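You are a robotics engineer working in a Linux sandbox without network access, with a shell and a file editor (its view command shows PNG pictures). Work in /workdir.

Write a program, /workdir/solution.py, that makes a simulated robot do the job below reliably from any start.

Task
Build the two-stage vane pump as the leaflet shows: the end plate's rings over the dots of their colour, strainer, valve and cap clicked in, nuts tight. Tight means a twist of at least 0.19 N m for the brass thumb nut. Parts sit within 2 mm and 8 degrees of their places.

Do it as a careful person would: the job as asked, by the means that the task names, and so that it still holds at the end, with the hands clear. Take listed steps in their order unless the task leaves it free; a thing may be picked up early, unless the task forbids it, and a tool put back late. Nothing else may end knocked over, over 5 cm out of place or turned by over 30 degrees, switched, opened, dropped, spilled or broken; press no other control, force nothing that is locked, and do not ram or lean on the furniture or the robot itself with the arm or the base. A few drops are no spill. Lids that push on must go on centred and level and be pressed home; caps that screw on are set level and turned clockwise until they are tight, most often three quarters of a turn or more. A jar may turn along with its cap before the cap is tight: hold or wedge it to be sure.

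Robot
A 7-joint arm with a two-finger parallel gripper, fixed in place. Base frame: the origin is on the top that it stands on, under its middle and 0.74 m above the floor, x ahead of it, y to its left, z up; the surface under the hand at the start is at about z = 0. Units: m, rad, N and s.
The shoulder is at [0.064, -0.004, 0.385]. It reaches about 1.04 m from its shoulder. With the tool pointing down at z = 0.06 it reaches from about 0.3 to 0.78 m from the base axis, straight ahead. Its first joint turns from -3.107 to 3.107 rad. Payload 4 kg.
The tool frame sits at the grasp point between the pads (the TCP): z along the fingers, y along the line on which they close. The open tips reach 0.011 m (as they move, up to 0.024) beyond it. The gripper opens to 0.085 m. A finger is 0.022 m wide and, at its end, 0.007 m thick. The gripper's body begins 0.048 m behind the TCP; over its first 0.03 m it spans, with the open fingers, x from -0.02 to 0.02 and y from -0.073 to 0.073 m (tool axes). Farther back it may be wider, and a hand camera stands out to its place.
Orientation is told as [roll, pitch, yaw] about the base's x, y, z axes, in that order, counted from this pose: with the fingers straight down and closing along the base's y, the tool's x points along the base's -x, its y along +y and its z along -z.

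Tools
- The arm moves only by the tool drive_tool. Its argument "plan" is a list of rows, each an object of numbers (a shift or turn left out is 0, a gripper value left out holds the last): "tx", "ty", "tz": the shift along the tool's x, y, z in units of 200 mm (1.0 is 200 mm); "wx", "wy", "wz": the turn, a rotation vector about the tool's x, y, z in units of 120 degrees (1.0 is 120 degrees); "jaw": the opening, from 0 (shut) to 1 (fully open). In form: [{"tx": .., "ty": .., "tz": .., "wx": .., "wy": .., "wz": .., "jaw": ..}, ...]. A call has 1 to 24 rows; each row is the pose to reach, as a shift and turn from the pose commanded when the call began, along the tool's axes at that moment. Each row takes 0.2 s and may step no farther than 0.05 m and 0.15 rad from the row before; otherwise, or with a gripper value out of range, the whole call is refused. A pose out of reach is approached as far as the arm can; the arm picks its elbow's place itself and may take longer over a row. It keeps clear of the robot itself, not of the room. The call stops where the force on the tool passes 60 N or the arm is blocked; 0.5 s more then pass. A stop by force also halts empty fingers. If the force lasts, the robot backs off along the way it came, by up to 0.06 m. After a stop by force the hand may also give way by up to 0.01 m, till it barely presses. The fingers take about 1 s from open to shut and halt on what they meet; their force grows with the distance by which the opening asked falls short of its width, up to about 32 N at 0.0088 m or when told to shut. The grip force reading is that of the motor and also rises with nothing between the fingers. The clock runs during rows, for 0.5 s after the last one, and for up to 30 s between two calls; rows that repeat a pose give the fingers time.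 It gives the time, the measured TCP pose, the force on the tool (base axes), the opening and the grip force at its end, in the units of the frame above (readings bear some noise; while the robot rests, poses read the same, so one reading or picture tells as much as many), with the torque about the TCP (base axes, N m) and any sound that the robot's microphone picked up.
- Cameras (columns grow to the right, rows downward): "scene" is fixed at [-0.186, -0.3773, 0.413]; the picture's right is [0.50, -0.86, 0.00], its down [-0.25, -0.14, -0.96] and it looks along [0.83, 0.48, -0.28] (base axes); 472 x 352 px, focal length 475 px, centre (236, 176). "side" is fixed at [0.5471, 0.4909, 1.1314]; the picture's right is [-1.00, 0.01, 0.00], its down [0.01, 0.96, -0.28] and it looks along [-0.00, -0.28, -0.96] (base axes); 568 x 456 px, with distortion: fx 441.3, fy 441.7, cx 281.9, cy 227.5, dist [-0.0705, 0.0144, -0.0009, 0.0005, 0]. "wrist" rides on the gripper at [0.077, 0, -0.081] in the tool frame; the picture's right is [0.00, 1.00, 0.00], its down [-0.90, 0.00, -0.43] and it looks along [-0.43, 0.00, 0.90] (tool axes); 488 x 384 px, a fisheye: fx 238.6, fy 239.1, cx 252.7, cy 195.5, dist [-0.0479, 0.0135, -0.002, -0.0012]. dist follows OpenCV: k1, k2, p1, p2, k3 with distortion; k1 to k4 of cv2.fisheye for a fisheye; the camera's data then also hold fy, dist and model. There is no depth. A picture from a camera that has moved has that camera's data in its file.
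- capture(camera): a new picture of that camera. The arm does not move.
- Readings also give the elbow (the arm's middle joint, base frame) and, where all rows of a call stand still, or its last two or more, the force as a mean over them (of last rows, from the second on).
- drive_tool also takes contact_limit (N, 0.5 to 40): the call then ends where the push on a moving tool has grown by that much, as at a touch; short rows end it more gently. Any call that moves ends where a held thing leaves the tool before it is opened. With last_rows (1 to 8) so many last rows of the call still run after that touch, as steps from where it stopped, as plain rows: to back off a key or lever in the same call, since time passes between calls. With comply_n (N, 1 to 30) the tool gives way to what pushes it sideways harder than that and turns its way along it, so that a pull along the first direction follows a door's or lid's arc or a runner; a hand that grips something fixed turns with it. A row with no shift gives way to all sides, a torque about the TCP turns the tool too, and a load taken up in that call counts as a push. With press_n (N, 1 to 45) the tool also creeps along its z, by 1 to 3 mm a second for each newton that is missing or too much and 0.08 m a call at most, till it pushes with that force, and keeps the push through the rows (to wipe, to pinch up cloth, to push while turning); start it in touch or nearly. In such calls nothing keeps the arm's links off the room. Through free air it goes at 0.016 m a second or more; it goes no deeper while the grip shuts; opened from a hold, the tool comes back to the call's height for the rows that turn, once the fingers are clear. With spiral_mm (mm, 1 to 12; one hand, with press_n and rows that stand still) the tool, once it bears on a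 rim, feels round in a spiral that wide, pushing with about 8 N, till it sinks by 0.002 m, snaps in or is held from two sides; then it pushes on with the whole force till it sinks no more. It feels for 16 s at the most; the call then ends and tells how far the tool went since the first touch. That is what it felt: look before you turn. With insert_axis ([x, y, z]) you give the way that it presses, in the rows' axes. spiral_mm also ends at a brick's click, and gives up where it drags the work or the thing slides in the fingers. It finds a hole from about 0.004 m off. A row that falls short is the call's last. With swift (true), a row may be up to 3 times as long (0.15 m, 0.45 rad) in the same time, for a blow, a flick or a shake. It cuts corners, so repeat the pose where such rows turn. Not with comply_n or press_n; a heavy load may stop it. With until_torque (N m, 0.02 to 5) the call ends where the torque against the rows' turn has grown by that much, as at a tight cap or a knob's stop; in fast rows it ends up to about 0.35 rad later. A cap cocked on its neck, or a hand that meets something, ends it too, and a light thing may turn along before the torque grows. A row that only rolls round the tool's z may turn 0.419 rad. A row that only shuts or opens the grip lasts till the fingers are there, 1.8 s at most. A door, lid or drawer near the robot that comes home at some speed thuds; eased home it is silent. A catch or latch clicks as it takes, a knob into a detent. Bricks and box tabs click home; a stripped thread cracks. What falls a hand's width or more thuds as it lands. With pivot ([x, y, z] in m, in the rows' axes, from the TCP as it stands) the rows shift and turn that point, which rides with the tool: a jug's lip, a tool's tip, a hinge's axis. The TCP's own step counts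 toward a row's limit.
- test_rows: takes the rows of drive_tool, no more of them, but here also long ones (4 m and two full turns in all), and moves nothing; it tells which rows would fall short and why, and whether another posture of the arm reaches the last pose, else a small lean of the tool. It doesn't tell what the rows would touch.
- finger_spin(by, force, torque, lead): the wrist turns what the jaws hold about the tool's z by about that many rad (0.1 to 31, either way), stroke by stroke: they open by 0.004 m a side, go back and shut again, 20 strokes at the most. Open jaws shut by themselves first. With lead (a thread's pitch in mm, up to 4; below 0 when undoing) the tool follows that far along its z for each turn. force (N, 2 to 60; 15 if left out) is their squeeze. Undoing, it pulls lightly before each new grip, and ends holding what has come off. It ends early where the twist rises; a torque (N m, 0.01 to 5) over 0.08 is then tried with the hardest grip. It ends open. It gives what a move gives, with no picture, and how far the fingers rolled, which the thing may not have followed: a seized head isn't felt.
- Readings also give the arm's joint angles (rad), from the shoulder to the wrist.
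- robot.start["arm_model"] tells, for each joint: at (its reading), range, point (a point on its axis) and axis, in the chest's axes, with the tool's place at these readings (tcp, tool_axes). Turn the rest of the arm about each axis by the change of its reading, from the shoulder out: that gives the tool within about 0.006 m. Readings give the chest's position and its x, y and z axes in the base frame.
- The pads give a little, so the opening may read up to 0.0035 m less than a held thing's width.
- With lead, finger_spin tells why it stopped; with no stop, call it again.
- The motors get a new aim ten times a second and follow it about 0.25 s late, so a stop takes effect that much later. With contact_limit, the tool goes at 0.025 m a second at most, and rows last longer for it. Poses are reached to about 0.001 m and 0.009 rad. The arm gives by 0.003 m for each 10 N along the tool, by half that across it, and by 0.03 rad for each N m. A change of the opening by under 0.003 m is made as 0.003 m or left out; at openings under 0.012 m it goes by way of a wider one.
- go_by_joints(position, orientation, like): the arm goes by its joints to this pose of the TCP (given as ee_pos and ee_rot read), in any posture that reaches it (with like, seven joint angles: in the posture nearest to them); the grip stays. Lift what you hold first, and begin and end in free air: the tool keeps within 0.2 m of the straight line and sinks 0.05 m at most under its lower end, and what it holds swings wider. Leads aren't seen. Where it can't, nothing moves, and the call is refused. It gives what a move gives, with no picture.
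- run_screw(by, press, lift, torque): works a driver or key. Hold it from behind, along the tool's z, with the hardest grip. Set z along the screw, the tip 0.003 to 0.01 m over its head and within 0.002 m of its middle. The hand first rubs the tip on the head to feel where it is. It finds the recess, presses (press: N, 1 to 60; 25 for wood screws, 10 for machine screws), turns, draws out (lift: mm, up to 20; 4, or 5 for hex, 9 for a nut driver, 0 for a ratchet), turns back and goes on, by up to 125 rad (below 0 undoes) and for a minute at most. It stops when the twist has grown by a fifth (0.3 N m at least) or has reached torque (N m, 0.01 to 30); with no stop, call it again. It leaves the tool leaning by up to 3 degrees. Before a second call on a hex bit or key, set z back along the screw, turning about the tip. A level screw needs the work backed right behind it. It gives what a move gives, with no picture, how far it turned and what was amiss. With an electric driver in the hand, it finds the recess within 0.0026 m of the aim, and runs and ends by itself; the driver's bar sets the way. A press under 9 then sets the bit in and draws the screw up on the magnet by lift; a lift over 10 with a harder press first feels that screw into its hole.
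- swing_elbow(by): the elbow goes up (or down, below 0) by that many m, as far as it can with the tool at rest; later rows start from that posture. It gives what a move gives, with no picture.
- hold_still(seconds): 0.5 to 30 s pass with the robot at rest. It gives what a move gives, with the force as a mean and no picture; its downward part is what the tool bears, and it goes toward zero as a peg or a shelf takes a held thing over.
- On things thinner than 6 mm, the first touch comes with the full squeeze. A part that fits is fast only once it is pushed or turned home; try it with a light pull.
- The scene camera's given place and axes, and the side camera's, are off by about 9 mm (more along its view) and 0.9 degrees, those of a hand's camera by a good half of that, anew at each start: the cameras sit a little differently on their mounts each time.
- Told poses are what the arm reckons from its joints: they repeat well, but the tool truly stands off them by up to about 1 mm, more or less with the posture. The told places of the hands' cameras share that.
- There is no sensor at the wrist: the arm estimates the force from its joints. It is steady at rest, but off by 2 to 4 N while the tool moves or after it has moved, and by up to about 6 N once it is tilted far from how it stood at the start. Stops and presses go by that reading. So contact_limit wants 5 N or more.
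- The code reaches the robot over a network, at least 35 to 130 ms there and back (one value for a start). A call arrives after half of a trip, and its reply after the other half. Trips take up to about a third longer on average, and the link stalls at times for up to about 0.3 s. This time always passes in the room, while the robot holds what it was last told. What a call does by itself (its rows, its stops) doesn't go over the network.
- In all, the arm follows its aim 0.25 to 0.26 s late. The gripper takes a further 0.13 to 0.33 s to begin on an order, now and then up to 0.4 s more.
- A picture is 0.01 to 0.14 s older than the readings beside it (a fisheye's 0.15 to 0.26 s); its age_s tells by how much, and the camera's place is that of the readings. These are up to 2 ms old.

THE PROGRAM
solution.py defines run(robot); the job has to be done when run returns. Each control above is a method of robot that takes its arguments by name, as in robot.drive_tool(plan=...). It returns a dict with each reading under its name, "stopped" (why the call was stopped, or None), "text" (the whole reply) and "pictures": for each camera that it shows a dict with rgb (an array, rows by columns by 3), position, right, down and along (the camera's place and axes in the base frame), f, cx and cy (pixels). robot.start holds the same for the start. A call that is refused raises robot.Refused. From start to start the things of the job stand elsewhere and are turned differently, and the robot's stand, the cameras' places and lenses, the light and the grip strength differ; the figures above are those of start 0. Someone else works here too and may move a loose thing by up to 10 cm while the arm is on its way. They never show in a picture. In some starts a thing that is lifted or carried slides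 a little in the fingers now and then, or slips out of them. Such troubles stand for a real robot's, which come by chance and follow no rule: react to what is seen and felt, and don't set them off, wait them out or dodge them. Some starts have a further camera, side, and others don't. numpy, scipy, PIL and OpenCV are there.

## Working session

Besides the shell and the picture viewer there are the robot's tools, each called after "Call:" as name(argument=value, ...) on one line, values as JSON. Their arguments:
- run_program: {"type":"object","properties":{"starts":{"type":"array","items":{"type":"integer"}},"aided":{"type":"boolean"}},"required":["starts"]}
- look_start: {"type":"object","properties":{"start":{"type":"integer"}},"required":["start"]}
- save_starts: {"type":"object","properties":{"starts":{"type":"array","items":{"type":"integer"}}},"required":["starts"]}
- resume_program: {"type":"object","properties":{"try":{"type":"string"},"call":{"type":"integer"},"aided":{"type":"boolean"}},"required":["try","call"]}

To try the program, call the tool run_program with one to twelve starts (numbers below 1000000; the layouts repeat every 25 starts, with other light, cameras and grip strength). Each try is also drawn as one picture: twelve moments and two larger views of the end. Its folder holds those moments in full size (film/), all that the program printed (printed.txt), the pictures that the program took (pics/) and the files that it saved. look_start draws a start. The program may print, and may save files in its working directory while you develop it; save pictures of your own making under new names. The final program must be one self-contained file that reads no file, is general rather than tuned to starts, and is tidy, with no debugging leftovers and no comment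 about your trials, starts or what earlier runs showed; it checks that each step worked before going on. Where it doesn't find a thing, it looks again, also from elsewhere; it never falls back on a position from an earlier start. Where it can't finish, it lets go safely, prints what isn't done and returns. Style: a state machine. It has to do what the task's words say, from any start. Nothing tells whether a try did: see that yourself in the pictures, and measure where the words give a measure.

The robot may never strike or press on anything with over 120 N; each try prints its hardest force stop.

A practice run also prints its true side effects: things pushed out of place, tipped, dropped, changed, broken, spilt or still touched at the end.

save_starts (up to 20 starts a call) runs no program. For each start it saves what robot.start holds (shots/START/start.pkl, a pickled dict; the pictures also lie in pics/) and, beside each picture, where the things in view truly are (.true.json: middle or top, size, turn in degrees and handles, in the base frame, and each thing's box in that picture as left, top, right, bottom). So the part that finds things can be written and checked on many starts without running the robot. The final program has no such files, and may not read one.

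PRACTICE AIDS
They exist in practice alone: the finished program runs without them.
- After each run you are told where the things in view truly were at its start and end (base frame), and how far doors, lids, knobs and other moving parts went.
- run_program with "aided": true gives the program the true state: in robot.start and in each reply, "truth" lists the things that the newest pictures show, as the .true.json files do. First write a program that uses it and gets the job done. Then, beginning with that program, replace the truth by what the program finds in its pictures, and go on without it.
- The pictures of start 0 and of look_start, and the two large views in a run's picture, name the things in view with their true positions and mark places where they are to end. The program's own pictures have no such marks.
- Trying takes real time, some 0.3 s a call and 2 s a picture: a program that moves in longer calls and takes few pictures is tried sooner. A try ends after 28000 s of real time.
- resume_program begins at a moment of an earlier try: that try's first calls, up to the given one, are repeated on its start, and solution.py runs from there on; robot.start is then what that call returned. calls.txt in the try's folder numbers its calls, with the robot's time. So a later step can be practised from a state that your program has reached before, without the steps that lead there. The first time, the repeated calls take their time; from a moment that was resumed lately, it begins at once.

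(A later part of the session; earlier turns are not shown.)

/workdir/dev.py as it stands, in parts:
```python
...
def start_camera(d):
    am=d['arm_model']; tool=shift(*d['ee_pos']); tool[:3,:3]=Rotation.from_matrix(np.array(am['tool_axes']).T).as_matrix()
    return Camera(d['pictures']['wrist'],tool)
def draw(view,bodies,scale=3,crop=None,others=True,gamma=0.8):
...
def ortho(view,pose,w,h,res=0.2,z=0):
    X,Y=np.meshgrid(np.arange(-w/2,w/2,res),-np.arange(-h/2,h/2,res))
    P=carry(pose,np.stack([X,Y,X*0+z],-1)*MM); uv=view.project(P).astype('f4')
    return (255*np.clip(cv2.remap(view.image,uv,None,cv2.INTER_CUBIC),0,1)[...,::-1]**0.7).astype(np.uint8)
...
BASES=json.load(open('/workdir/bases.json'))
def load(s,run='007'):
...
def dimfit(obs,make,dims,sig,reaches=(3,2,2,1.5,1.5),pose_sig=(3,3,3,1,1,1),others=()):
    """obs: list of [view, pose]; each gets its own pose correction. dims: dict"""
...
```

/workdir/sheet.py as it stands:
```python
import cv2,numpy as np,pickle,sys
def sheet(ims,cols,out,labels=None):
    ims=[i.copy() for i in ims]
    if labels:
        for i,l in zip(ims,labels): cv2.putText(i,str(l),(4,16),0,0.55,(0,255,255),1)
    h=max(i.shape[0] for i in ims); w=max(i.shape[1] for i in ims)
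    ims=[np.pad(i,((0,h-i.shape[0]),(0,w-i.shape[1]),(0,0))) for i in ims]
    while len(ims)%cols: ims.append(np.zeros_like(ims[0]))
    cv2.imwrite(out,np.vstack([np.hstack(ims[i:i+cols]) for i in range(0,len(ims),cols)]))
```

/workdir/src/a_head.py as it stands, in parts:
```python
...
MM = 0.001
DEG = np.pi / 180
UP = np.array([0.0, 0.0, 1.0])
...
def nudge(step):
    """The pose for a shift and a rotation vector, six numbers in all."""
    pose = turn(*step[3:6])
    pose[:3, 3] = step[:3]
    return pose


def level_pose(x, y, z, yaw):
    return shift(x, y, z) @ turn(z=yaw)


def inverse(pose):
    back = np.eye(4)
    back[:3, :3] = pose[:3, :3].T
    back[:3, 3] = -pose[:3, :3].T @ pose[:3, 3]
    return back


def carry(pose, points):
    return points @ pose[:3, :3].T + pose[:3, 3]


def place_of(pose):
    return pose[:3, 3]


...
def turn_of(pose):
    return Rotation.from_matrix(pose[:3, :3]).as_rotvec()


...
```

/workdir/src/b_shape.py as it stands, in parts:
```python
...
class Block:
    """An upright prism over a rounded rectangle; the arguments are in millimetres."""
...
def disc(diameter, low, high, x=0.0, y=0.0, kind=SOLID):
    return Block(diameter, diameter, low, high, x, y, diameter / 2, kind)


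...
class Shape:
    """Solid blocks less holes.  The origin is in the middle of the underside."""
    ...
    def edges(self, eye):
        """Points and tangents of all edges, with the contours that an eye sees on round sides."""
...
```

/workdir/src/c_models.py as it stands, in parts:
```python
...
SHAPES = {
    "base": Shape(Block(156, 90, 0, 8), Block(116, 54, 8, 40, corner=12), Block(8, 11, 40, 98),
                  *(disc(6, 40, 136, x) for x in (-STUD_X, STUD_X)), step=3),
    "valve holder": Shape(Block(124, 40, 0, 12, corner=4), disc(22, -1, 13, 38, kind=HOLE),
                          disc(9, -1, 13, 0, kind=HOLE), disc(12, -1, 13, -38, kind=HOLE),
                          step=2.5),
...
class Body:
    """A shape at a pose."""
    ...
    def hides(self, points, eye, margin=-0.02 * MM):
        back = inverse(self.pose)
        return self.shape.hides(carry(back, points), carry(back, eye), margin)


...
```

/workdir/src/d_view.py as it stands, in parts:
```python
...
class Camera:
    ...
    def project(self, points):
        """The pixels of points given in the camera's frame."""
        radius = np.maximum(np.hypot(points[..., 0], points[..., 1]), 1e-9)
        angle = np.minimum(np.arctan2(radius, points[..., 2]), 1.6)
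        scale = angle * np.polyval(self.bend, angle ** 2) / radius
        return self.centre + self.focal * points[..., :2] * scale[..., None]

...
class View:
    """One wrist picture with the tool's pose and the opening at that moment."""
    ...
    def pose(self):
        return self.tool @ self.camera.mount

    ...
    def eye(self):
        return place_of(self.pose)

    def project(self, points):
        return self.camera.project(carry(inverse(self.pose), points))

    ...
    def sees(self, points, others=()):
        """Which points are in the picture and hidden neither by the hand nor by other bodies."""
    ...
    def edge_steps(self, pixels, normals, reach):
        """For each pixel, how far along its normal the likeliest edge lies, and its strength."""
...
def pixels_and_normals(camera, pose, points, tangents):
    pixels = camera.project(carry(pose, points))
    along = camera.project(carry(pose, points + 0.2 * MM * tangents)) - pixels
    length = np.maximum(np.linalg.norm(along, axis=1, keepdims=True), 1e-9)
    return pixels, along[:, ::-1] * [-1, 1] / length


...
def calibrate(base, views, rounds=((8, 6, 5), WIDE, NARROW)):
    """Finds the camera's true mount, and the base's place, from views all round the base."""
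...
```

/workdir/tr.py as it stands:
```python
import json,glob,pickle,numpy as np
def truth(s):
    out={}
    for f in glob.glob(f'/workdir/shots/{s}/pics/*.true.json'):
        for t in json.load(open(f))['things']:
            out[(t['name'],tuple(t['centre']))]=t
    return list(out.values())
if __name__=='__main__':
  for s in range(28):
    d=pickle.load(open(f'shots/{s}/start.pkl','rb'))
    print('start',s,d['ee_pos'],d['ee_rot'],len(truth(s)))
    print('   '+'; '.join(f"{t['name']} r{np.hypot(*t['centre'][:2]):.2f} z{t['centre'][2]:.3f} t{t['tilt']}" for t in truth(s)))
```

```bash
cd /workdir; cat > t5.py <<'E'
from dev import *
np.set_printoptions(precision=2,suppress=True,linewidth=200)
def make(fl,fw,fh,bl,bw,bh,bc,sl,sw,sh,x1,x2,d1,d2,th,sx,sy):
    return Shape(Block(fl,fw,0,fh),Block(bl,bw,fh,bh,corner=bc),Block(sl,sw,bh,sh,sx,sy),disc(d1,bh,th,x1),disc(d2,bh,th,x2),step=3.01)
D=dict(fl=170,fw=90,fh=8,bl=116,bw=54,bh=38,bc=12,sl=8,sw=11,sh=96,x1=-46,x2=46,d1=6,d2=6,th=132,sx=0,sy=-2.6)
SHAPES['base']=make(**D)
sig={k:2 for k in D}; sig['bl']=0; sig['th']=5
for s in (0,1,5,13,20,23):
    cam,vs,tr=load(s); cal=[v for k,v in vs.items() if k.startswith('cal')]
    B=Body('base',level_pose(*BASES[str(s)][:2],0,BASES[str(s)][2]))
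    f=calibrate(B,cal); print(s,'cal',f.values/np.repeat([MM,DEG,MM,DEG],3),round(f.support,2))
    obs=[[v,B.pose.copy()] for v in cal]
    d,sup=dimfit(obs,make,D,sig,reaches=(3,2,2,1.5,1.5)); print({k:round(float(x),2) for k,x in d.items()},round(sup,2))
    for v,T in obs:
        e=T@inverse(B.pose); c=carry(B.pose,UP*0.04)
        print('   ',v.name,(carry(e,c)-c)/MM,turn_of(e)/DEG, v.joints)
    if s==0: sheet([draw(v,[Body('b',T,make(**d))],2,115) for v,T in obs],4,'v/a.png')
E
python3 t5.py
```

```text
0 cal [-3.58 -0.38 -9.64 -0.43  0.48 -0.11  1.46  9.14 -0.47 -0.04 -0.14 -0.45] 0.74
{'fl': 171.0, 'fw': 90.57, 'fh': 6.03, 'bl': 116.0, 'bw': 53.29, 'bh': 36.83, 'bc': 11.98, 'sl': 8.1, 'sw': 10.96, 'sh': 93.54, 'x1': -46.41, 'x2': 46.23, 'd1': 5.68, 'd2': 5.55, 'th': 130.08, 'sx': 0.0, 'sy': -2.66} 0.81
    cal0 [-0.33 -0.2   1.54] [ 0.28 -0.08 -0.04] [ 0.34  0.73 -0.08  1.59  0.07  0.83  0.35]
    cal1 [ 0.27 -0.3   0.62] [ 0.15 -0.   -0.07] [ 0.23  0.71 -0.33  1.61  0.28  0.87  1.03]
    cal2 [ 0.95 -0.91  0.09] [-0.32 -0.46  0.04] [ 0.73  0.72 -0.15  1.84  0.82  0.79  0.88]
    cal3 [ 0.63 -0.16  0.77] [0.12 0.23 0.02] [-0.01  0.77 -0.64  1.72  0.58  0.86  2.1 ]
    cal4 [-0.06 -0.03  0.32] [-0.02  0.07  0.15] [-0.15  0.55 -0.44  2.17 -0.28  0.1   0.89]
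    cal5 [-0.21 -0.12  1.42] [ 0.03 -0.13 -0.01] [ 0.52  0.73  0.27  1.6  -0.25  0.84 -0.25]
    cal6 [-0.23  0.12  0.81] [-0.07  0.05  0.06] [ 0.59  0.72  0.46  1.61 -0.38  0.91 -0.77]
    cal7 [-0.07 -0.01  0.97] [-0.07  0.2   0.07] [ 0.79  0.76  0.72  1.73 -0.63  0.89 -1.59]
1 cal [ 0.72 -0.95  0.85 -0.36  0.42  0.29 -5.94 -1.81 -0.92 -0.04  0.   -0.04] 0.74
{'fl': 170.98, 'fw': 90.65, 'fh': 6.05, 'bl': 116.0, 'bw': 53.41, 'bh': 37.11, 'bc': 12.24, 'sl': 8.07, 'sw': 10.86, 'sh': 94.0, 'x1': -46.39, 'x2': 46.25, 'd1': 5.64, 'd2': 5.77, 'th': 130.69, 'sx': -0.07, 'sy': -2.74} 0.8
    cal0 [ 0.04 -0.22  1.11] [ 0.19 -0.02 -0.05] [ 0.42  0.69 -0.05  1.67  0.05  0.78  0.29]
    cal1 [-0.01 -0.13  0.92] [ 0.17 -0.02 -0.02] [ 0.3   0.67 -0.3   1.68  0.26  0.82  0.96]
    cal2 [ 0.73 -0.87  0.51] [-0.29 -0.45  0.17] [ 0.82  0.72 -0.14  1.85  0.79  0.81  0.8 ]
    cal3 [0.32 0.   0.75] [0.02 0.09 0.02] [ 0.06  0.73 -0.63  1.79  0.57  0.8   2.01]
    cal4 [-0.05 -0.54  0.95] [ 0.18 -0.44 -0.02] [-0.09  0.52 -0.45  2.25 -0.33  0.01  0.85]
    cal5 [-0.36  0.11  0.6 ] [ 0.03 -0.08 -0.04] [ 0.6   0.69  0.29  1.69 -0.26  0.79 -0.31]
    cal6 [-0.25  0.23  0.83] [ 0.09  0.06 -0.02] [ 0.68  0.67  0.48  1.71 -0.39  0.85 -0.82]
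    cal7 [0.08 0.23 0.85] [-0.15  0.08  0.03] [ 0.89  0.73  0.75  1.81 -0.64  0.85 -1.64]
5 cal [ 1.98  0.54  0.56  0.33  0.04  0.14 -0.41 -3.09  0.07  0.01  0.01 -0.49] 0.75
{'fl': 171.3, 'fw': 90.83, 'fh': 6.28, 'bl': 116.0, 'bw': 53.42, 'bh': 37.61, 'bc': 12.38, 'sl': 8.26, 'sw': 10.93, 'sh': 94.23, 'x1': -46.3, 'x2': 46.25, 'd1': 5.78, 'd2': 5.86, 'th': 131.52, 'sx': -0.0, 'sy': -2.59} 0.81
    cal0 [-0.19 -0.44  0.15] [ 0.03 -0.06 -0.02] [ 0.2   0.59 -0.1   1.89  0.1   0.66  0.43]
    cal1 [-0.16 -0.41 -0.07] [ 0.09 -0.06  0.01] [ 0.06  0.56 -0.36  1.92  0.31  0.71  1.09]
    cal2 [ 0.34 -0.29  0.32] [-0.08 -0.15  0.08] [ 0.72  0.6  -0.1   2.19  1.    0.62  0.65]
    cal3 [ 0.51 -0.12 -0.07] [0.   0.02 0.01] [-0.2   0.64 -0.66  2.01  0.62  0.7   2.14]
    cal4 [-0.29  0.34  0.84] [-0.21  0.29  0.14] [-0.58  0.52 -0.66  2.37 -0.31  0.04  1.15]
    cal5 [-0.29  0.08  0.09] [-0.03 -0.01  0.04] [ 0.4   0.6   0.25  1.89 -0.22  0.68 -0.12]
    cal6 [-0.56  0.23  0.08] [ 0.08  0.08 -0.03] [ 0.49  0.57  0.45  1.9  -0.35  0.74 -0.62]
    cal7 [0.06 0.26 0.37] [0.   0.06 0.06] [ 0.69  0.63  0.72  2.01 -0.62  0.73 -1.39]
13 cal [ 0.74  0.41 -4.26 -0.73  0.05 -0.61 -3.57 11.14 -0.5   0.14 -0.03 -2.15] 0.75
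{'fl': 171.23, 'fw': 90.74, 'fh': 5.75, 'bl': 116.0, 'bw': 53.23, 'bh': 36.8, 'bc': 11.86, 'sl': 8.1, 'sw': 11.13, 'sh': 94.26, 'x1': -46.35, 'x2': 46.08, 'd1': 5.62, 'd2': 5.62, 'th': 130.85, 'sx': -0.15, 'sy': -2.73} 0.81
    cal0 [-0.23 -0.21  1.1 ] [-0.    0.04 -0.09] [ 0.21  0.58 -0.11  1.93  0.11  0.64  0.43]
    cal1 [-0.08 -0.31  0.72] [ 0.09 -0.05  0.02] [ 0.07  0.55 -0.38  1.95  0.32  0.69  1.08]
    cal2 [ 0.63 -0.53  0.74] [-0.25 -0.31  0.11] [ 0.76  0.59 -0.12  2.21  1.02  0.62  0.6 ]
    cal3 [ 0.3  -0.04  0.76] [ 0.15 -0.21  0.11] [-0.19  0.63 -0.68  2.04  0.62  0.69  2.13]
    cal4 [0.05 0.   0.81] [-0.3   0.29 -0.05] [-0.6   0.52 -0.69  2.39 -0.3   0.03  1.15]
    cal5 [-0.39 -0.21  0.97] [ 0.05 -0.09  0.02] [ 0.41  0.58  0.25  1.92 -0.22  0.66 -0.11]
    cal6 [-0.25  0.27  0.28] [0.02 0.05 0.06] [ 0.51  0.56  0.44  1.93 -0.35  0.73 -0.6 ]
    cal7 [-0.06  0.15  0.61] [-0.06  0.08  0.09] [ 0.71  0.61  0.72  2.04 -0.62  0.71 -1.37]
20 cal [-2.36  1.49 -5.62  0.   -0.13 -1.04  4.43  0.83 -0.84 -0.02 -0.07  0.67] 0.73
{'fl': 171.21, 'fw': 90.75, 'fh': 5.67, 'bl': 116.0, 'bw': 53.42, 'bh': 36.89, 'bc': 12.15, 'sl': 8.0, 'sw': 10.92, 'sh': 94.1, 'x1': -46.49, 'x2': 46.35, 'd1': 5.55, 'd2': 5.65, 'th': 130.5, 'sx': -0.13, 'sy': -2.54} 0.79
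    cal0 [-0.11 -0.25  1.37] [ 0.17 -0.17 -0.04] [ 0.43  0.71 -0.06  1.63  0.06  0.81  0.25]
    cal1 [-0.13 -0.37  1.01] [-0.03 -0.06 -0.04] [ 0.31  0.69 -0.32  1.65  0.27  0.85  0.93]
    cal2 [ 1.15 -1.09  0.15] [-0.37 -0.4   0.13] [ 0.8   0.74 -0.17  1.8   0.78  0.85  0.81]
    cal3 [ 0.35 -0.13  0.57] [0.09 0.12 0.  ] [ 0.08  0.75 -0.63  1.76  0.58  0.84  1.99]
    cal4 [0.05 0.09 0.88] [ 0.02  0.31 -0.14] [-0.01  0.51 -0.39  2.23 -0.31  0.03  0.78]
    cal5 [-0.52 -0.18  0.95] [ 0.   -0.14  0.03] [ 0.61  0.71  0.29  1.66 -0.26  0.81 -0.33]
    cal6 [-0.56  0.27  0.97] [-0.17  0.    0.02] [ 0.69  0.69  0.48  1.67 -0.39  0.88 -0.85]
    cal7 [0.19 0.26 1.  ] [0.03 0.06 0.1 ] [ 0.89  0.75  0.74  1.78 -0.64  0.88 -1.67]
23 cal [ 0.92 -3.12 -2.87 -0.19  0.15 -0.25  0.68 -1.59 -0.52 -0.03 -0.01  0.18] 0.74
{'fl': 171.17, 'fw': 90.76, 'fh': 5.63, 'bl': 116.0, 'bw': 53.44, 'bh': 36.39, 'bc': 11.79, 'sl': 8.01, 'sw': 10.94, 'sh': 93.9, 'x1': -46.59, 'x2': 46.23, 'd1': 5.54, 'd2': 5.52, 'th': 130.56, 'sx': -0.17, 'sy': -2.72} 0.81
    cal0 [-0.25 -0.12  1.2 ] [ 0.08  0.   -0.04] [-0.53  0.83 -0.11  1.37  0.1   0.94  0.39]
    cal1 [-0.22 -0.19  1.03] [ 0.05 -0.15 -0.08] [-0.62  0.81 -0.35  1.4   0.3   0.98  1.11]
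    cal2 [-0.35 -1.26  0.49] [-0.47 -0.07 -0.02] [-0.18  0.78 -0.16  1.71  0.82  0.82  1.  ]
    cal3 [ 0.05 -0.51  0.81] [ 0.1  -0.05  0.  ] [-0.82  0.85 -0.63  1.52  0.58  0.96  2.21]
    cal4 [ 0.22 -0.26  1.1 ] [-0.03  0.23  0.06] [-0.94  0.62 -0.38  1.98 -0.24  0.23  0.9 ]
    cal5 [-0.41  0.28  1.13] [-0.22 -0.18 -0.04] [-0.36  0.83  0.25  1.39 -0.22  0.95 -0.24]
    cal6 [0.02 0.82 1.08] [-0.11 -0.06 -0.06] [-0.3   0.81  0.42  1.4  -0.36  1.01 -0.77]
    cal7 [0.48 0.29 0.88] [-0.02  0.12  0.1 ] [-0.13  0.84  0.69  1.53 -0.6   0.98 -1.61]
```

```bash
cd /workdir; cat > t6.py <<'E'
from dev import *
np.set_printoptions(precision=2,suppress=True,linewidth=200)
def make(fl,fw,fh,bl,bw,bh,bc,sl,sw,sh,x1,x2,d1,d2,th,sx,sy):
    return Shape(Block(fl,fw,0,fh),Block(bl,bw,fh,bh,corner=bc),Block(sl,sw,bh,sh,sx,sy),disc(d1,bh,th,x1),disc(d2,bh,th,x2),step=3.01)
D=dict(fl=170,fw=90,fh=6,bl=116,bw=54,bh=36,bc=12,sl=8,sw=11,sh=93.5,x1=-46,x2=46,d1=6,d2=6,th=130,sx=0,sy=-2.6)
SHAPES['base']=make(**D)
def bundle(cam,views,B,dims,lens=1,pv=(0.4,0.08),reaches=(3,2,2,1.5,1.5,1.5)):
    keys=list(dims); dims=dict(dims); d0=dict(dims); nk=len(keys); nv=len(views)
    sig=np.r_[[2]*nk,[6*MM]*3,[DEG]*3,5*MM,5*MM,0.5*MM,0.1*DEG,0.1*DEG,2*DEG,np.array([0.01,0.01,2,2,0.01])*lens+1e-9,np.tile(np.repeat([pv[0]*MM,pv[1]*DEG],3),nv)]
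    x=np.zeros(len(sig)); M0=cam.mount.copy(); B0=B.pose.copy(); f0=cam.focal.copy(); c0=cam.centre.copy(); b0=cam.bend.copy()
    def setl(x):
        l=x[nk+12:nk+17]; cam.focal=f0*(1+l[0])*[1,1+l[1]*0.1]; cam.centre=c0+l[2:4]; cam.bend=b0+[0,0,0,l[4],0]
    def C(x,i): return inverse(views[i].tool@nudge(x[nk+17+6*i:][:6])@M0@nudge(x[nk:nk+6]))@B0@nudge(x[nk+6:nk+12])
    for reach in reaches:
        dims={k:d0[k]+x[j] for j,k in enumerate(keys)}
        S=make(**dims); Sd=[make(**{**dims,k:dims[k]+1e-3}) for k in keys]
        J=[];r=[];w=[]
        for i,v in enumerate(views):
            setl(x); Ci=C(x,i); eye=place_of(inverse(Ci)); P,t=S.edges(eye); seen=~S.hides(P,eye); seen[seen]=v.sees(carry(v.pose@Ci,P[seen]))
            px,n=pixels_and_normals(cam,Ci,P[seen],t[seen]); st,g=v.edge_steps(px,n,reach)
            Ji=np.zeros((len(px),len(x)))
            for j,s in enumerate(Sd):
                Q=s.edges(eye)[0]
                if len(Q)==len(P): Ji[:,j]=((cam.project(carry(Ci,Q[seen]))-px)*n).sum(1)*1e3*sig[j]
            for j in list(range(nk,nk+17))+list(range(nk+17+6*i,nk+23+6*i)):
                y=x.copy(); y[j]+=sig[j]*1e-3; setl(y)
                Ji[:,j]=((cam.project(carry(C(y,i),P[seen]))-px)*n).sum(1)*1e3
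            J.append(Ji);r.append(st);w.append(g)
        J=np.vstack(J);r=np.hstack(r);w=np.hstack(w); dx=np.zeros(len(x))
        for c in np.array([.8,.5,.35,.3])*reach:
            W=w/(1+((r-J@dx)/c)**2)**2; H=J.T@(J*W[:,None])+np.eye(len(x)); dx=np.linalg.solve(H,J.T@(W*r)-x/sig)
        x=x+dx*sig
    setl(x)
    sup=(w*np.exp(-.5*((r-J@dx)/.6)**2)).mean()
    cam.mount=M0@nudge(x[nk:nk+6]); B.pose=B0@nudge(x[nk+6:nk+12])
    e=inverse(cam.told_mount)@cam.mount
    print(' sup',round(sup,3),'mount',place_of(e)/MM,turn_of(e)/DEG,'base z',round(B.pose[2,3]/MM,2),'lens',x[nk+12:nk+17]*[100,10,1,1,100],'sd',(np.sqrt(np.diag(np.linalg.inv(H)))*sig)[nk+12:nk+17]*[100,10,1,1,100])
    print('  ',{k:round(float(d0[k]+x[j]),2) for j,k in enumerate(keys)})
    return x[nk+17:].reshape(-1,6)/np.repeat([MM,DEG],3)
for s in (0,1,5,13,20,23):
  for lens in (0,1):
    cam,vs,tr=load(s); cal=[v for k,v in vs.items() if k.startswith('cal')]
    B=Body('base',level_pose(*BASES[str(s)][:2],0,BASES[str(s)][2]))
    f=calibrate(B,cal); print(s,'cal',f.values/np.repeat([MM,DEG,MM,DEG],3),round(f.support,2))
    e=bundle(cam,cal,B,D,lens); print('   per view rms',np.sqrt((e**2).mean(0)))
E
python3 t6.py
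```

```text
0 cal [-3.66 -0.92 -9.05 -0.53  0.5  -0.16  1.44  9.12  1.15 -0.05 -0.14 -0.4 ] 0.76
 sup 0.805 mount [-3.76 -0.61 -9.2 ] [-0.46  0.53 -0.29] base z 1.26 lens [-0.  0.  0. -0.  0.] sd [0. 0. 0. 0. 0.]
   {'fl': 170.43, 'fw': 90.38, 'fh': 5.49, 'bl': 115.63, 'bw': 53.05, 'bh': 36.36, 'bc': 12.05, 'sl': 8.06, 'sw': 10.97, 'sh': 93.01, 'x1': -46.2, 'x2': 45.98, 'd1': 5.62, 'd2': 5.48, 'th': 130.07, 'sx': -0.03, 'sy': -2.64}
   per view rms [0.09 0.08 0.15 0.02 0.01 0.01]
0 cal [-3.66 -0.92 -9.05 -0.53  0.5  -0.16  1.44  9.12  1.15 -0.05 -0.14 -0.4 ] 0.76
 sup 0.805 mount [-3.75 -0.71 -8.84] [-0.37  0.54 -0.29] base z 1.26 lens [-0.22  0.02  0.05 -0.45  0.3 ] sd [0.58 0.08 1.37 1.57 0.85]
   {'fl': 170.52, 'fw': 90.44, 'fh': 5.51, 'bl': 115.72, 'bw': 53.09, 'bh': 36.35, 'bc': 12.07, 'sl': 8.07, 'sw': 10.96, 'sh': 92.98, 'x1': -46.22, 'x2': 46.0, 'd1': 5.63, 'd2': 5.48, 'th': 129.98, 'sx': -0.03, 'sy': -2.64}
   per view rms [0.09 0.08 0.14 0.02 0.01 0.01]
1 cal [ 0.66 -1.46  1.28 -0.47  0.43  0.24 -5.92 -1.8   0.85 -0.04 -0.    0.02] 0.75
 sup 0.795 mount [ 0.82 -1.63  1.02] [-0.5   0.39  0.29] base z 0.88 lens [-0.  0.  0. -0.  0.] sd [0. 0. 0. 0. 0.]
   {'fl': 170.44, 'fw': 90.43, 'fh': 5.66, 'bl': 115.75, 'bw': 53.26, 'bh': 36.6, 'bc': 12.35, 'sl': 8.08, 'sw': 10.84, 'sh': 93.27, 'x1': -46.24, 'x2': 46.18, 'd1': 5.64, 'd2': 5.78, 'th': 129.74, 'sx': 0.0, 'sy': -2.71}
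   per view rms [0.1  0.09 0.1  0.02 0.02 0.01]
1 cal [ 0.66 -1.46  1.28 -0.47  0.43  0.24 -5.92 -1.8   0.85 -0.04 -0.    0.02] 0.75
 sup 0.797 mount [ 0.78 -1.98  2.05] [-0.42  0.6   0.28] base z 0.87 lens [-0.55  0.05  0.84 -0.61 -0.  ] sd [0.56 0.08 1.31 1.54 0.83]
   {'fl': 170.76, 'fw': 90.59, 'fh': 5.67, 'bl': 115.95, 'bw': 53.36, 'bh': 36.53, 'bc': 12.37, 'sl': 8.1, 'sw': 10.87, 'sh': 93.03, 'x1': -46.3, 'x2': 46.25, 'd1': 5.64, 'd2': 5.79, 'th': 129.42, 'sx': -0.01, 'sy': -2.71}
   per view rms [0.09 0.1  0.11 0.01 0.02 0.01]
5 cal [ 1.85 -0.31  1.54  0.2   0.07  0.07 -0.38 -3.09  1.35  0.01 -0.   -0.42] 0.75
 sup 0.809 mount [1.93 0.64 1.25] [0.4  0.06 0.04] base z 1.38 lens [ 0. -0.  0.  0. -0.] sd [0. 0. 0. 0. 0.]
   {'fl': 170.66, 'fw': 90.61, 'fh': 5.35, 'bl': 115.37, 'bw': 53.15, 'bh': 36.82, 'bc': 12.29, 'sl': 8.2, 'sw': 10.9, 'sh': 93.25, 'x1': -46.09, 'x2': 45.97, 'd1': 5.74, 'd2': 5.83, 'th': 130.3, 'sx': -0.02, 'sy': -2.55}
   per view rms [0.09 0.14 0.08 0.01 0.01 0.01]
5 cal [ 1.85 -0.31  1.54  0.2   0.07  0.07 -0.38 -3.09  1.35  0.01 -0.   -0.42] 0.75
 sup 0.808 mount [1.91 0.73 1.22] [0.42 0.09 0.02] base z 1.39 lens [ 0.03 -0.    0.12  0.02 -0.06] sd [0.56 0.08 1.31 1.57 0.85]
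   {'fl': 170.7, 'fw': 90.64, 'fh': 5.24, 'bl': 115.37, 'bw': 53.15, 'bh': 36.79, 'bc': 12.29, 'sl': 8.19, 'sw': 10.9, 'sh': 93.26, 'x1': -46.08, 'x2': 45.96, 'd1': 5.74, 'd2': 5.83, 'th': 130.32, 'sx': -0.03, 'sy': -2.56}
   per view rms [0.1  0.15 0.08 0.01 0.01 0.01]
13 cal [ 0.63 -0.18 -3.57 -0.83  0.07 -0.67 -3.56 11.08  1.    0.12 -0.05 -2.09] 0.76
 sup 0.811 mount [ 0.86  0.64 -3.68] [-0.66  0.01 -0.61] base z 1.14 lens [-0.  0. -0. -0.  0.] sd [0. 0. 0. 0. 0.]
   {'fl': 170.52, 'fw': 90.42, 'fh': 5.36, 'bl': 115.53, 'bw': 53.01, 'bh': 36.46, 'bc': 11.93, 'sl': 8.01, 'sw': 11.12, 'sh': 93.51, 'x1': -46.04, 'x2': 45.84, 'd1': 5.56, 'd2': 5.59, 'th': 130.53, 'sx': -0.12, 'sy': -2.73}
   per view rms [0.08 0.09 0.08 0.01 0.02 0.01]
13 cal [ 0.63 -0.18 -3.57 -0.83  0.07 -0.67 -3.56 11.08  1.    0.12 -0.05 -2.09] 0.76
 sup 0.812 mount [ 0.86  0.61 -2.84] [-0.61  0.03 -0.61] base z 1.14 lens [-0.43  0.    0.06 -0.23  0.31] sd [0.56 0.08 1.32 1.55 0.83]
   {'fl': 170.71, 'fw': 90.53, 'fh': 5.38, 'bl': 115.65, 'bw': 53.05, 'bh': 36.47, 'bc': 11.92, 'sl': 8.02, 'sw': 11.13, 'sh': 93.48, 'x1': -46.03, 'x2': 45.87, 'd1': 5.55, 'd2': 5.59, 'th': 130.51, 'sx': -0.12, 'sy': -2.72}
   per view rms [0.08 0.09 0.08 0.01 0.02 0.01]
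20 cal [-2.44  0.78 -5.22 -0.14 -0.11 -1.06  4.45  0.83  1.01 -0.03 -0.1   0.71] 0.74
 sup 0.792 mount [-2.5   1.26 -5.61] [-0.03 -0.1  -1.18] base z 1.18 lens [-0.  0. -0. -0.  0.] sd [0. 0. 0. 0. 0.]
   {'fl': 170.65, 'fw': 90.54, 'fh': 5.23, 'bl': 115.71, 'bw': 53.21, 'bh': 36.5, 'bc': 12.23, 'sl': 7.95, 'sw': 10.96, 'sh': 93.15, 'x1': -46.23, 'x2': 46.13, 'd1': 5.5, 'd2': 5.61, 'th': 130.36, 'sx': -0.12, 'sy': -2.54}
   per view rms [0.09 0.08 0.11 0.01 0.01 0.02]
20 cal [-2.44  0.78 -5.22 -0.14 -0.11 -1.06  4.45  0.83  1.01 -0.03 -0.1   0.71] 0.74
 sup 0.792 mount [-2.54  1.1  -5.45] [-0.01 -0.11 -1.18] base z 1.17 lens [-0.12  0.04 -0.07 -0.22  0.22] sd [0.59 0.08 1.36 1.57 0.86]
   {'fl': 170.7, 'fw': 90.58, 'fh': 5.23, 'bl': 115.76, 'bw': 53.25, 'bh': 36.44, 'bc': 12.25, 'sl': 7.96, 'sw': 10.98, 'sh': 93.06, 'x1': -46.25, 'x2': 46.16, 'd1': 5.51, 'd2': 5.62, 'th': 130.25, 'sx': -0.11, 'sy': -2.53}
   per view rms [0.09 0.08 0.11 0.01 0.01 0.02]
23 cal [ 0.81 -3.67 -2.36 -0.3   0.17 -0.32  0.66 -1.59  1.2  -0.04  0.    0.26] 0.75
 sup 0.813 mount [ 0.83 -3.31 -3.05] [-0.22  0.17 -0.33] base z 1.4 lens [ 0.  0. -0. -0.  0.] sd [0. 0. 0. 0. 0.]
   {'fl': 170.73, 'fw': 90.56, 'fh': 5.37, 'bl': 115.85, 'bw': 53.25, 'bh': 36.26, 'bc': 11.96, 'sl': 8.08, 'sw': 10.91, 'sh': 93.51, 'x1': -46.35, 'x2': 46.1, 'd1': 5.52, 'd2': 5.51, 'th': 130.41, 'sx': -0.19, 'sy': -2.73}
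   per view rms [0.15 0.13 0.09 0.01 0.01 0.02]
23 cal [ 0.81 -3.67 -2.36 -0.3   0.17 -0.32  0.66 -1.59  1.2  -0.04  0.    0.26] 0.75
 sup 0.812 mount [ 0.85 -3.34 -3.22] [-0.12  0.14 -0.33] base z 1.4 lens [ 0.03  0.02 -0.12 -0.41  0.27] sd [0.58 0.08 1.35 1.56 0.86]
   {'fl': 170.73, 'fw': 90.57, 'fh': 5.36, 'bl': 115.88, 'bw': 53.27, 'bh': 36.23, 'bc': 11.98, 'sl': 8.08, 'sw': 10.92, 'sh': 93.48, 'x1': -46.37, 'x2': 46.12, 'd1': 5.52, 'd2': 5.51, 'th': 130.39, 'sx': -0.18, 'sy': -2.73}
   per view rms [0.15 0.13 0.09 0.01 0.01 0.02]
```

```bash
cd /workdir; ls runs/005_start0 | head -80 | tr '\n' ' '; python3 - <<'E'
import pickle,json
d=pickle.load(open('/workdir/runs/005_start0/end0.pkl','rb')); print(type(d), d.keys() if isinstance(d,dict) else len(d))
from tr import truth
for t in truth(0): print(t)
E
```

```text
base0.pkl base1.pkl base2.pkl base3.pkl base4.pkl base5.pkl calls.txt cap0.pkl cap1.pkl end0.pkl end1.pkl end2.pkl film film.png l.pkl mid0.pkl mid1.pkl mid2.pkl nut0.pkl nut1.pkl nut2.pkl pics printed.txt solution.py srotor0.pkl srotor1.pkl sstator0.pkl str0.pkl str1.pkl str2.pkl svane0.pkl svane1.pkl svane2.pkl trotor0.pkl trotor1.pkl trotor2.pkl tstator0.pkl tstator1.pkl tvane0.pkl tvane1.pkl tvane2.pkl valve0.pkl valve1.pkl valve2.pkl vholder0.pkl vholder1.pkl vholder2.pkl <class 'dict'> dict_keys(['pic', 'ee_pos', 'ee_rot', 'truth'])
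{'name': 'tall stator', 'centre': [0.772, 0.382, 0.015], 'size': [0.116, 0.054, 0.03], 'yaw': 166.0, 'tilt': 0, 'foot_top_z': [0.0, 0.03], 'box': [157, 181, 200, 204]}
{'name': 'tall rotor', 'centre': [0.649, 0.14, 0.015], 'size': [0.035, 0.036, 0.029], 'yaw': -121.0, 'tilt': 0, 'foot_top_z': [0.0, 0.029], 'box': [224, 215, 240, 233]}
{'name': 'tall vane', 'centre': [0.63, 0.384, 0.023], 'size': [0.01, 0.005, 0.029], 'yaw': -111.0, 'tilt': 0, 'foot_top_z': [0.008, 0.037], 'box': [141, 199, 145, 209]}
{'name': 'tall vane', 'centre': [0.619, 0.356, 0.023], 'size': [0.01, 0.005, 0.029], 'yaw': -111.0, 'tilt': 0, 'foot_top_z': [0.008, 0.037], 'box': [147, 202, 151, 213]}
{'name': 'middle plate', 'centre': [0.381, 0.013, 0.016], 'size': [0.116, 0.054, 0.008], 'yaw': -124.0, 'tilt': 0, 'foot_top_z': [0.012, 0.02], 'box': [189, 271, 241, 312]}
{'name': 'short stator', 'centre': [0.909, 0.308, 0.009], 'size': [0.116, 0.054, 0.018], 'yaw': 86.0, 'tilt': 0, 'foot_top_z': [0.0, 0.018], 'box': [208, 177, 249, 193]}
{'name': 'short rotor', 'centre': [0.617, 0.498, 0.009], 'size': [0.035, 0.036, 0.017], 'yaw': 35.0, 'tilt': 0, 'foot_top_z': [0.0, 0.017], 'box': [99, 199, 114, 210]}
{'name': 'short vane', 'centre': [0.463, 0.371, 0.009], 'size': [0.01, 0.005, 0.017], 'yaw': -9.0, 'tilt': 0, 'foot_top_z': [0.0, 0.017], 'box': [94, 230, 100, 239]}
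{'name': 'end plate', 'centre': [0.456, -0.038, 0.017], 'size': [0.116, 0.054, 0.01], 'yaw': -124.0, 'tilt': 0, 'foot_top_z': [0.012, 0.022], 'box': [236, 260, 290, 299]}
{'name': 'steel spacer', 'centre': [0.476, -0.25, 0.008], 'size': [0.014, 0.014, 0.016], 'yaw': -95.0, 'tilt': 0, 'foot_top_z': [0.0, 0.016], 'box': [384, 304, 394, 318]}
{'name': 'steel spacer', 'centre': [0.645, 0.045, 0.008], 'size': [0.014, 0.014, 0.016], 'yaw': 15.0, 'tilt': 0, 'foot_top_z': [0.0, 0.016], 'box': [265, 231, 272, 240]}
{'name': 'inlet strainer', 'centre': [0.388, -0.135, 0.009], 'size': [0.017, 0.017, 0.022], 'yaw': 44.0, 'tilt': 90, 'foot_top_z': [0.0, 0.017], 'box': [292, 311, 305, 326]}
{'name': 'exhaust valve', 'centre': [0.438, 0.219, 0.009], 'size': [0.017, 0.017, 0.022], 'yaw': -119.0, 'tilt': 90, 'foot_top_z': [0.0, 0.017], 'box': [137, 249, 147, 259]}
{'name': 'shaft cap', 'centre': [0.61, 0.078, 0.009], 'size': [0.027, 0.027, 0.018], 'yaw': -180.0, 'tilt': 0, 'foot_top_z': [0.0, 0.018], 'box': [241, 231, 254, 243]}
{'name': 'brass thumb nut', 'centre': [0.347, 0.188, 0.007], 'size': [0.025, 0.025, 0.014], 'yaw': 131.0, 'tilt': 0, 'foot_top_z': [0.0, 0.014], 'box': [114, 272, 129, 284]}
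{'name': 'brass thumb nut', 'centre': [0.263, 0.135, 0.007], 'size': [0.025, 0.025, 0.014], 'yaw': 18.0, 'tilt': 0, 'foot_top_z': [0.0, 0.014], 'box': [101, 301, 117, 315]}
```

```bash
cd /workdir; cat >> dev.py <<'E'
MOUNT0=nudge(np.r_[np.array([-3.76,-0.61,-9.2])*MM,np.array([-0.46,0.53,-0.29])*DEG])
def close0(name,cam=None):
    if cam is None:
        cam=start_camera(pickle.load(open('/workdir/shots/0/start.pkl','rb'))); cam.mount=cam.told_mount@MOUNT0
    d=pickle.load(open(f'/workdir/runs/005_start0/{name}.pkl','rb')); v=View(cam,d['pic'],0.085); v.name=name; v.truth=d['truth']; return v
def gridded(im,w,h,res,every=10):
    im=im.copy()
    for k in range(-20,21):
        x=int(round((w/2+k*every)/res)); y=int(round((h/2+k*every)/res))
        if 0<=x<im.shape[1]: im[:6 if k else 14,x]=(0,255,255); im[-6 if k else -14:,x]=(0,255,255)
        if 0<=y<im.shape[0]: im[y,:6 if k else 14]=(0,255,255); im[y,-6 if k else -14:]=(0,255,255)
    return im
E
cat > t7.py <<'E'
from dev import *
T={t['name']:t for t in truth(0)}
ims=[]
for n,key,z in (('end','end plate',22),('mid','middle plate',20)):
    t=T[key]
    for k in range(3):
        v=close0(f'{n}{k}'); P=level_pose(*t['centre'][:2],0,t['yaw']*DEG)
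        ims.append(gridded(ortho(v,P,140,80,0.25,z+1),140,80,0.25))
for n,key,z in (('tstator0','tall stator',30),('tstator1','tall stator',30),('sstator0','short stator',18)):
    t=T[key]; v=close0(n); P=level_pose(*t['centre'][:2],0,t['yaw']*DEG)
    ims.append(gridded(ortho(v,P,140,80,0.25,z+1),140,80,0.25))
sheet(ims,3,'v/a.png')
E
python3 t7.py
```

```text
(no output)
```

View /workdir/v/a.png

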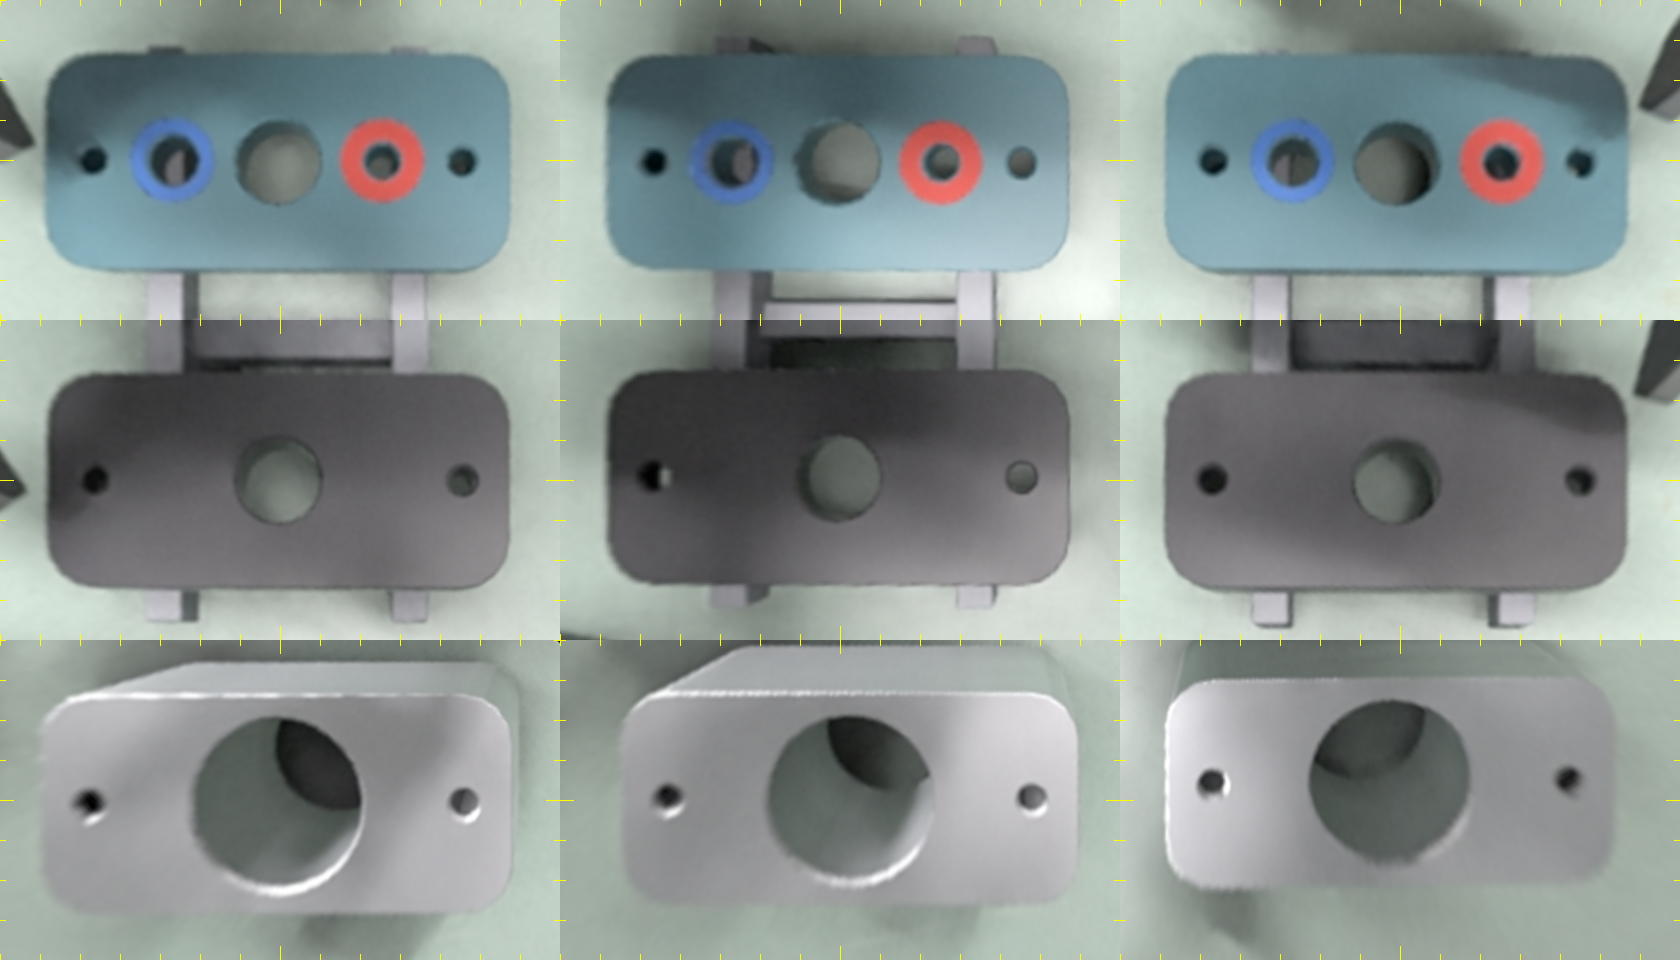

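```bash
cd /workdir; cat > t8.py <<'E'
from dev import *
def crop(v,c,h=32,scale=6):
    uv=v.project(np.array(c)); im=(255*v.image[...,::-1]**0.7).astype(np.uint8)
    M=np.array([[scale,0,scale*(h-uv[0])],[0,scale,scale*(h-uv[1])]]); return cv2.warpAffine(im,M,(2*h*scale,2*h*scale),flags=cv2.INTER_CUBIC)
ims=[]
for n,key in (('trotor0','tall rotor'),('trotor1','tall rotor'),('trotor2','tall rotor'),('srotor0','short rotor'),('cap0','shaft cap'),('cap1','shaft cap'),('nut0','brass thumb nut'),('nut1','brass thumb nut'),('str0','inlet strainer'),('str1','inlet strainer'),('str2','inlet strainer'),('valve0','exhaust valve'),('valve1','exhaust valve'),('valve2','exhaust valve'),('svane0','short vane'),('tvane0','tall vane')):
    v=close0(n); ts=[t for t in v.truth if t['name']==key]; t=min(ts,key=lambda t:np.linalg.norm(v.eye-t['centre']))
    print(n,round(np.linalg.norm(v.eye-t['centre']),3))
    ims.append(crop(v,t['centre'],40,5))
sheet(ims,4,'v/a.png')
E
python3 t8.py
```

```text
trotor0 0.144
trotor1 0.145
trotor2 0.144
srotor0 0.134
cap0 0.134
cap1 0.131
nut0 0.129
nut1 0.145
str0 0.131
str1 0.131
str2 0.131
valve0 0.131
valve1 0.131
valve2 0.131
svane0 0.13
tvane0 0.144
```

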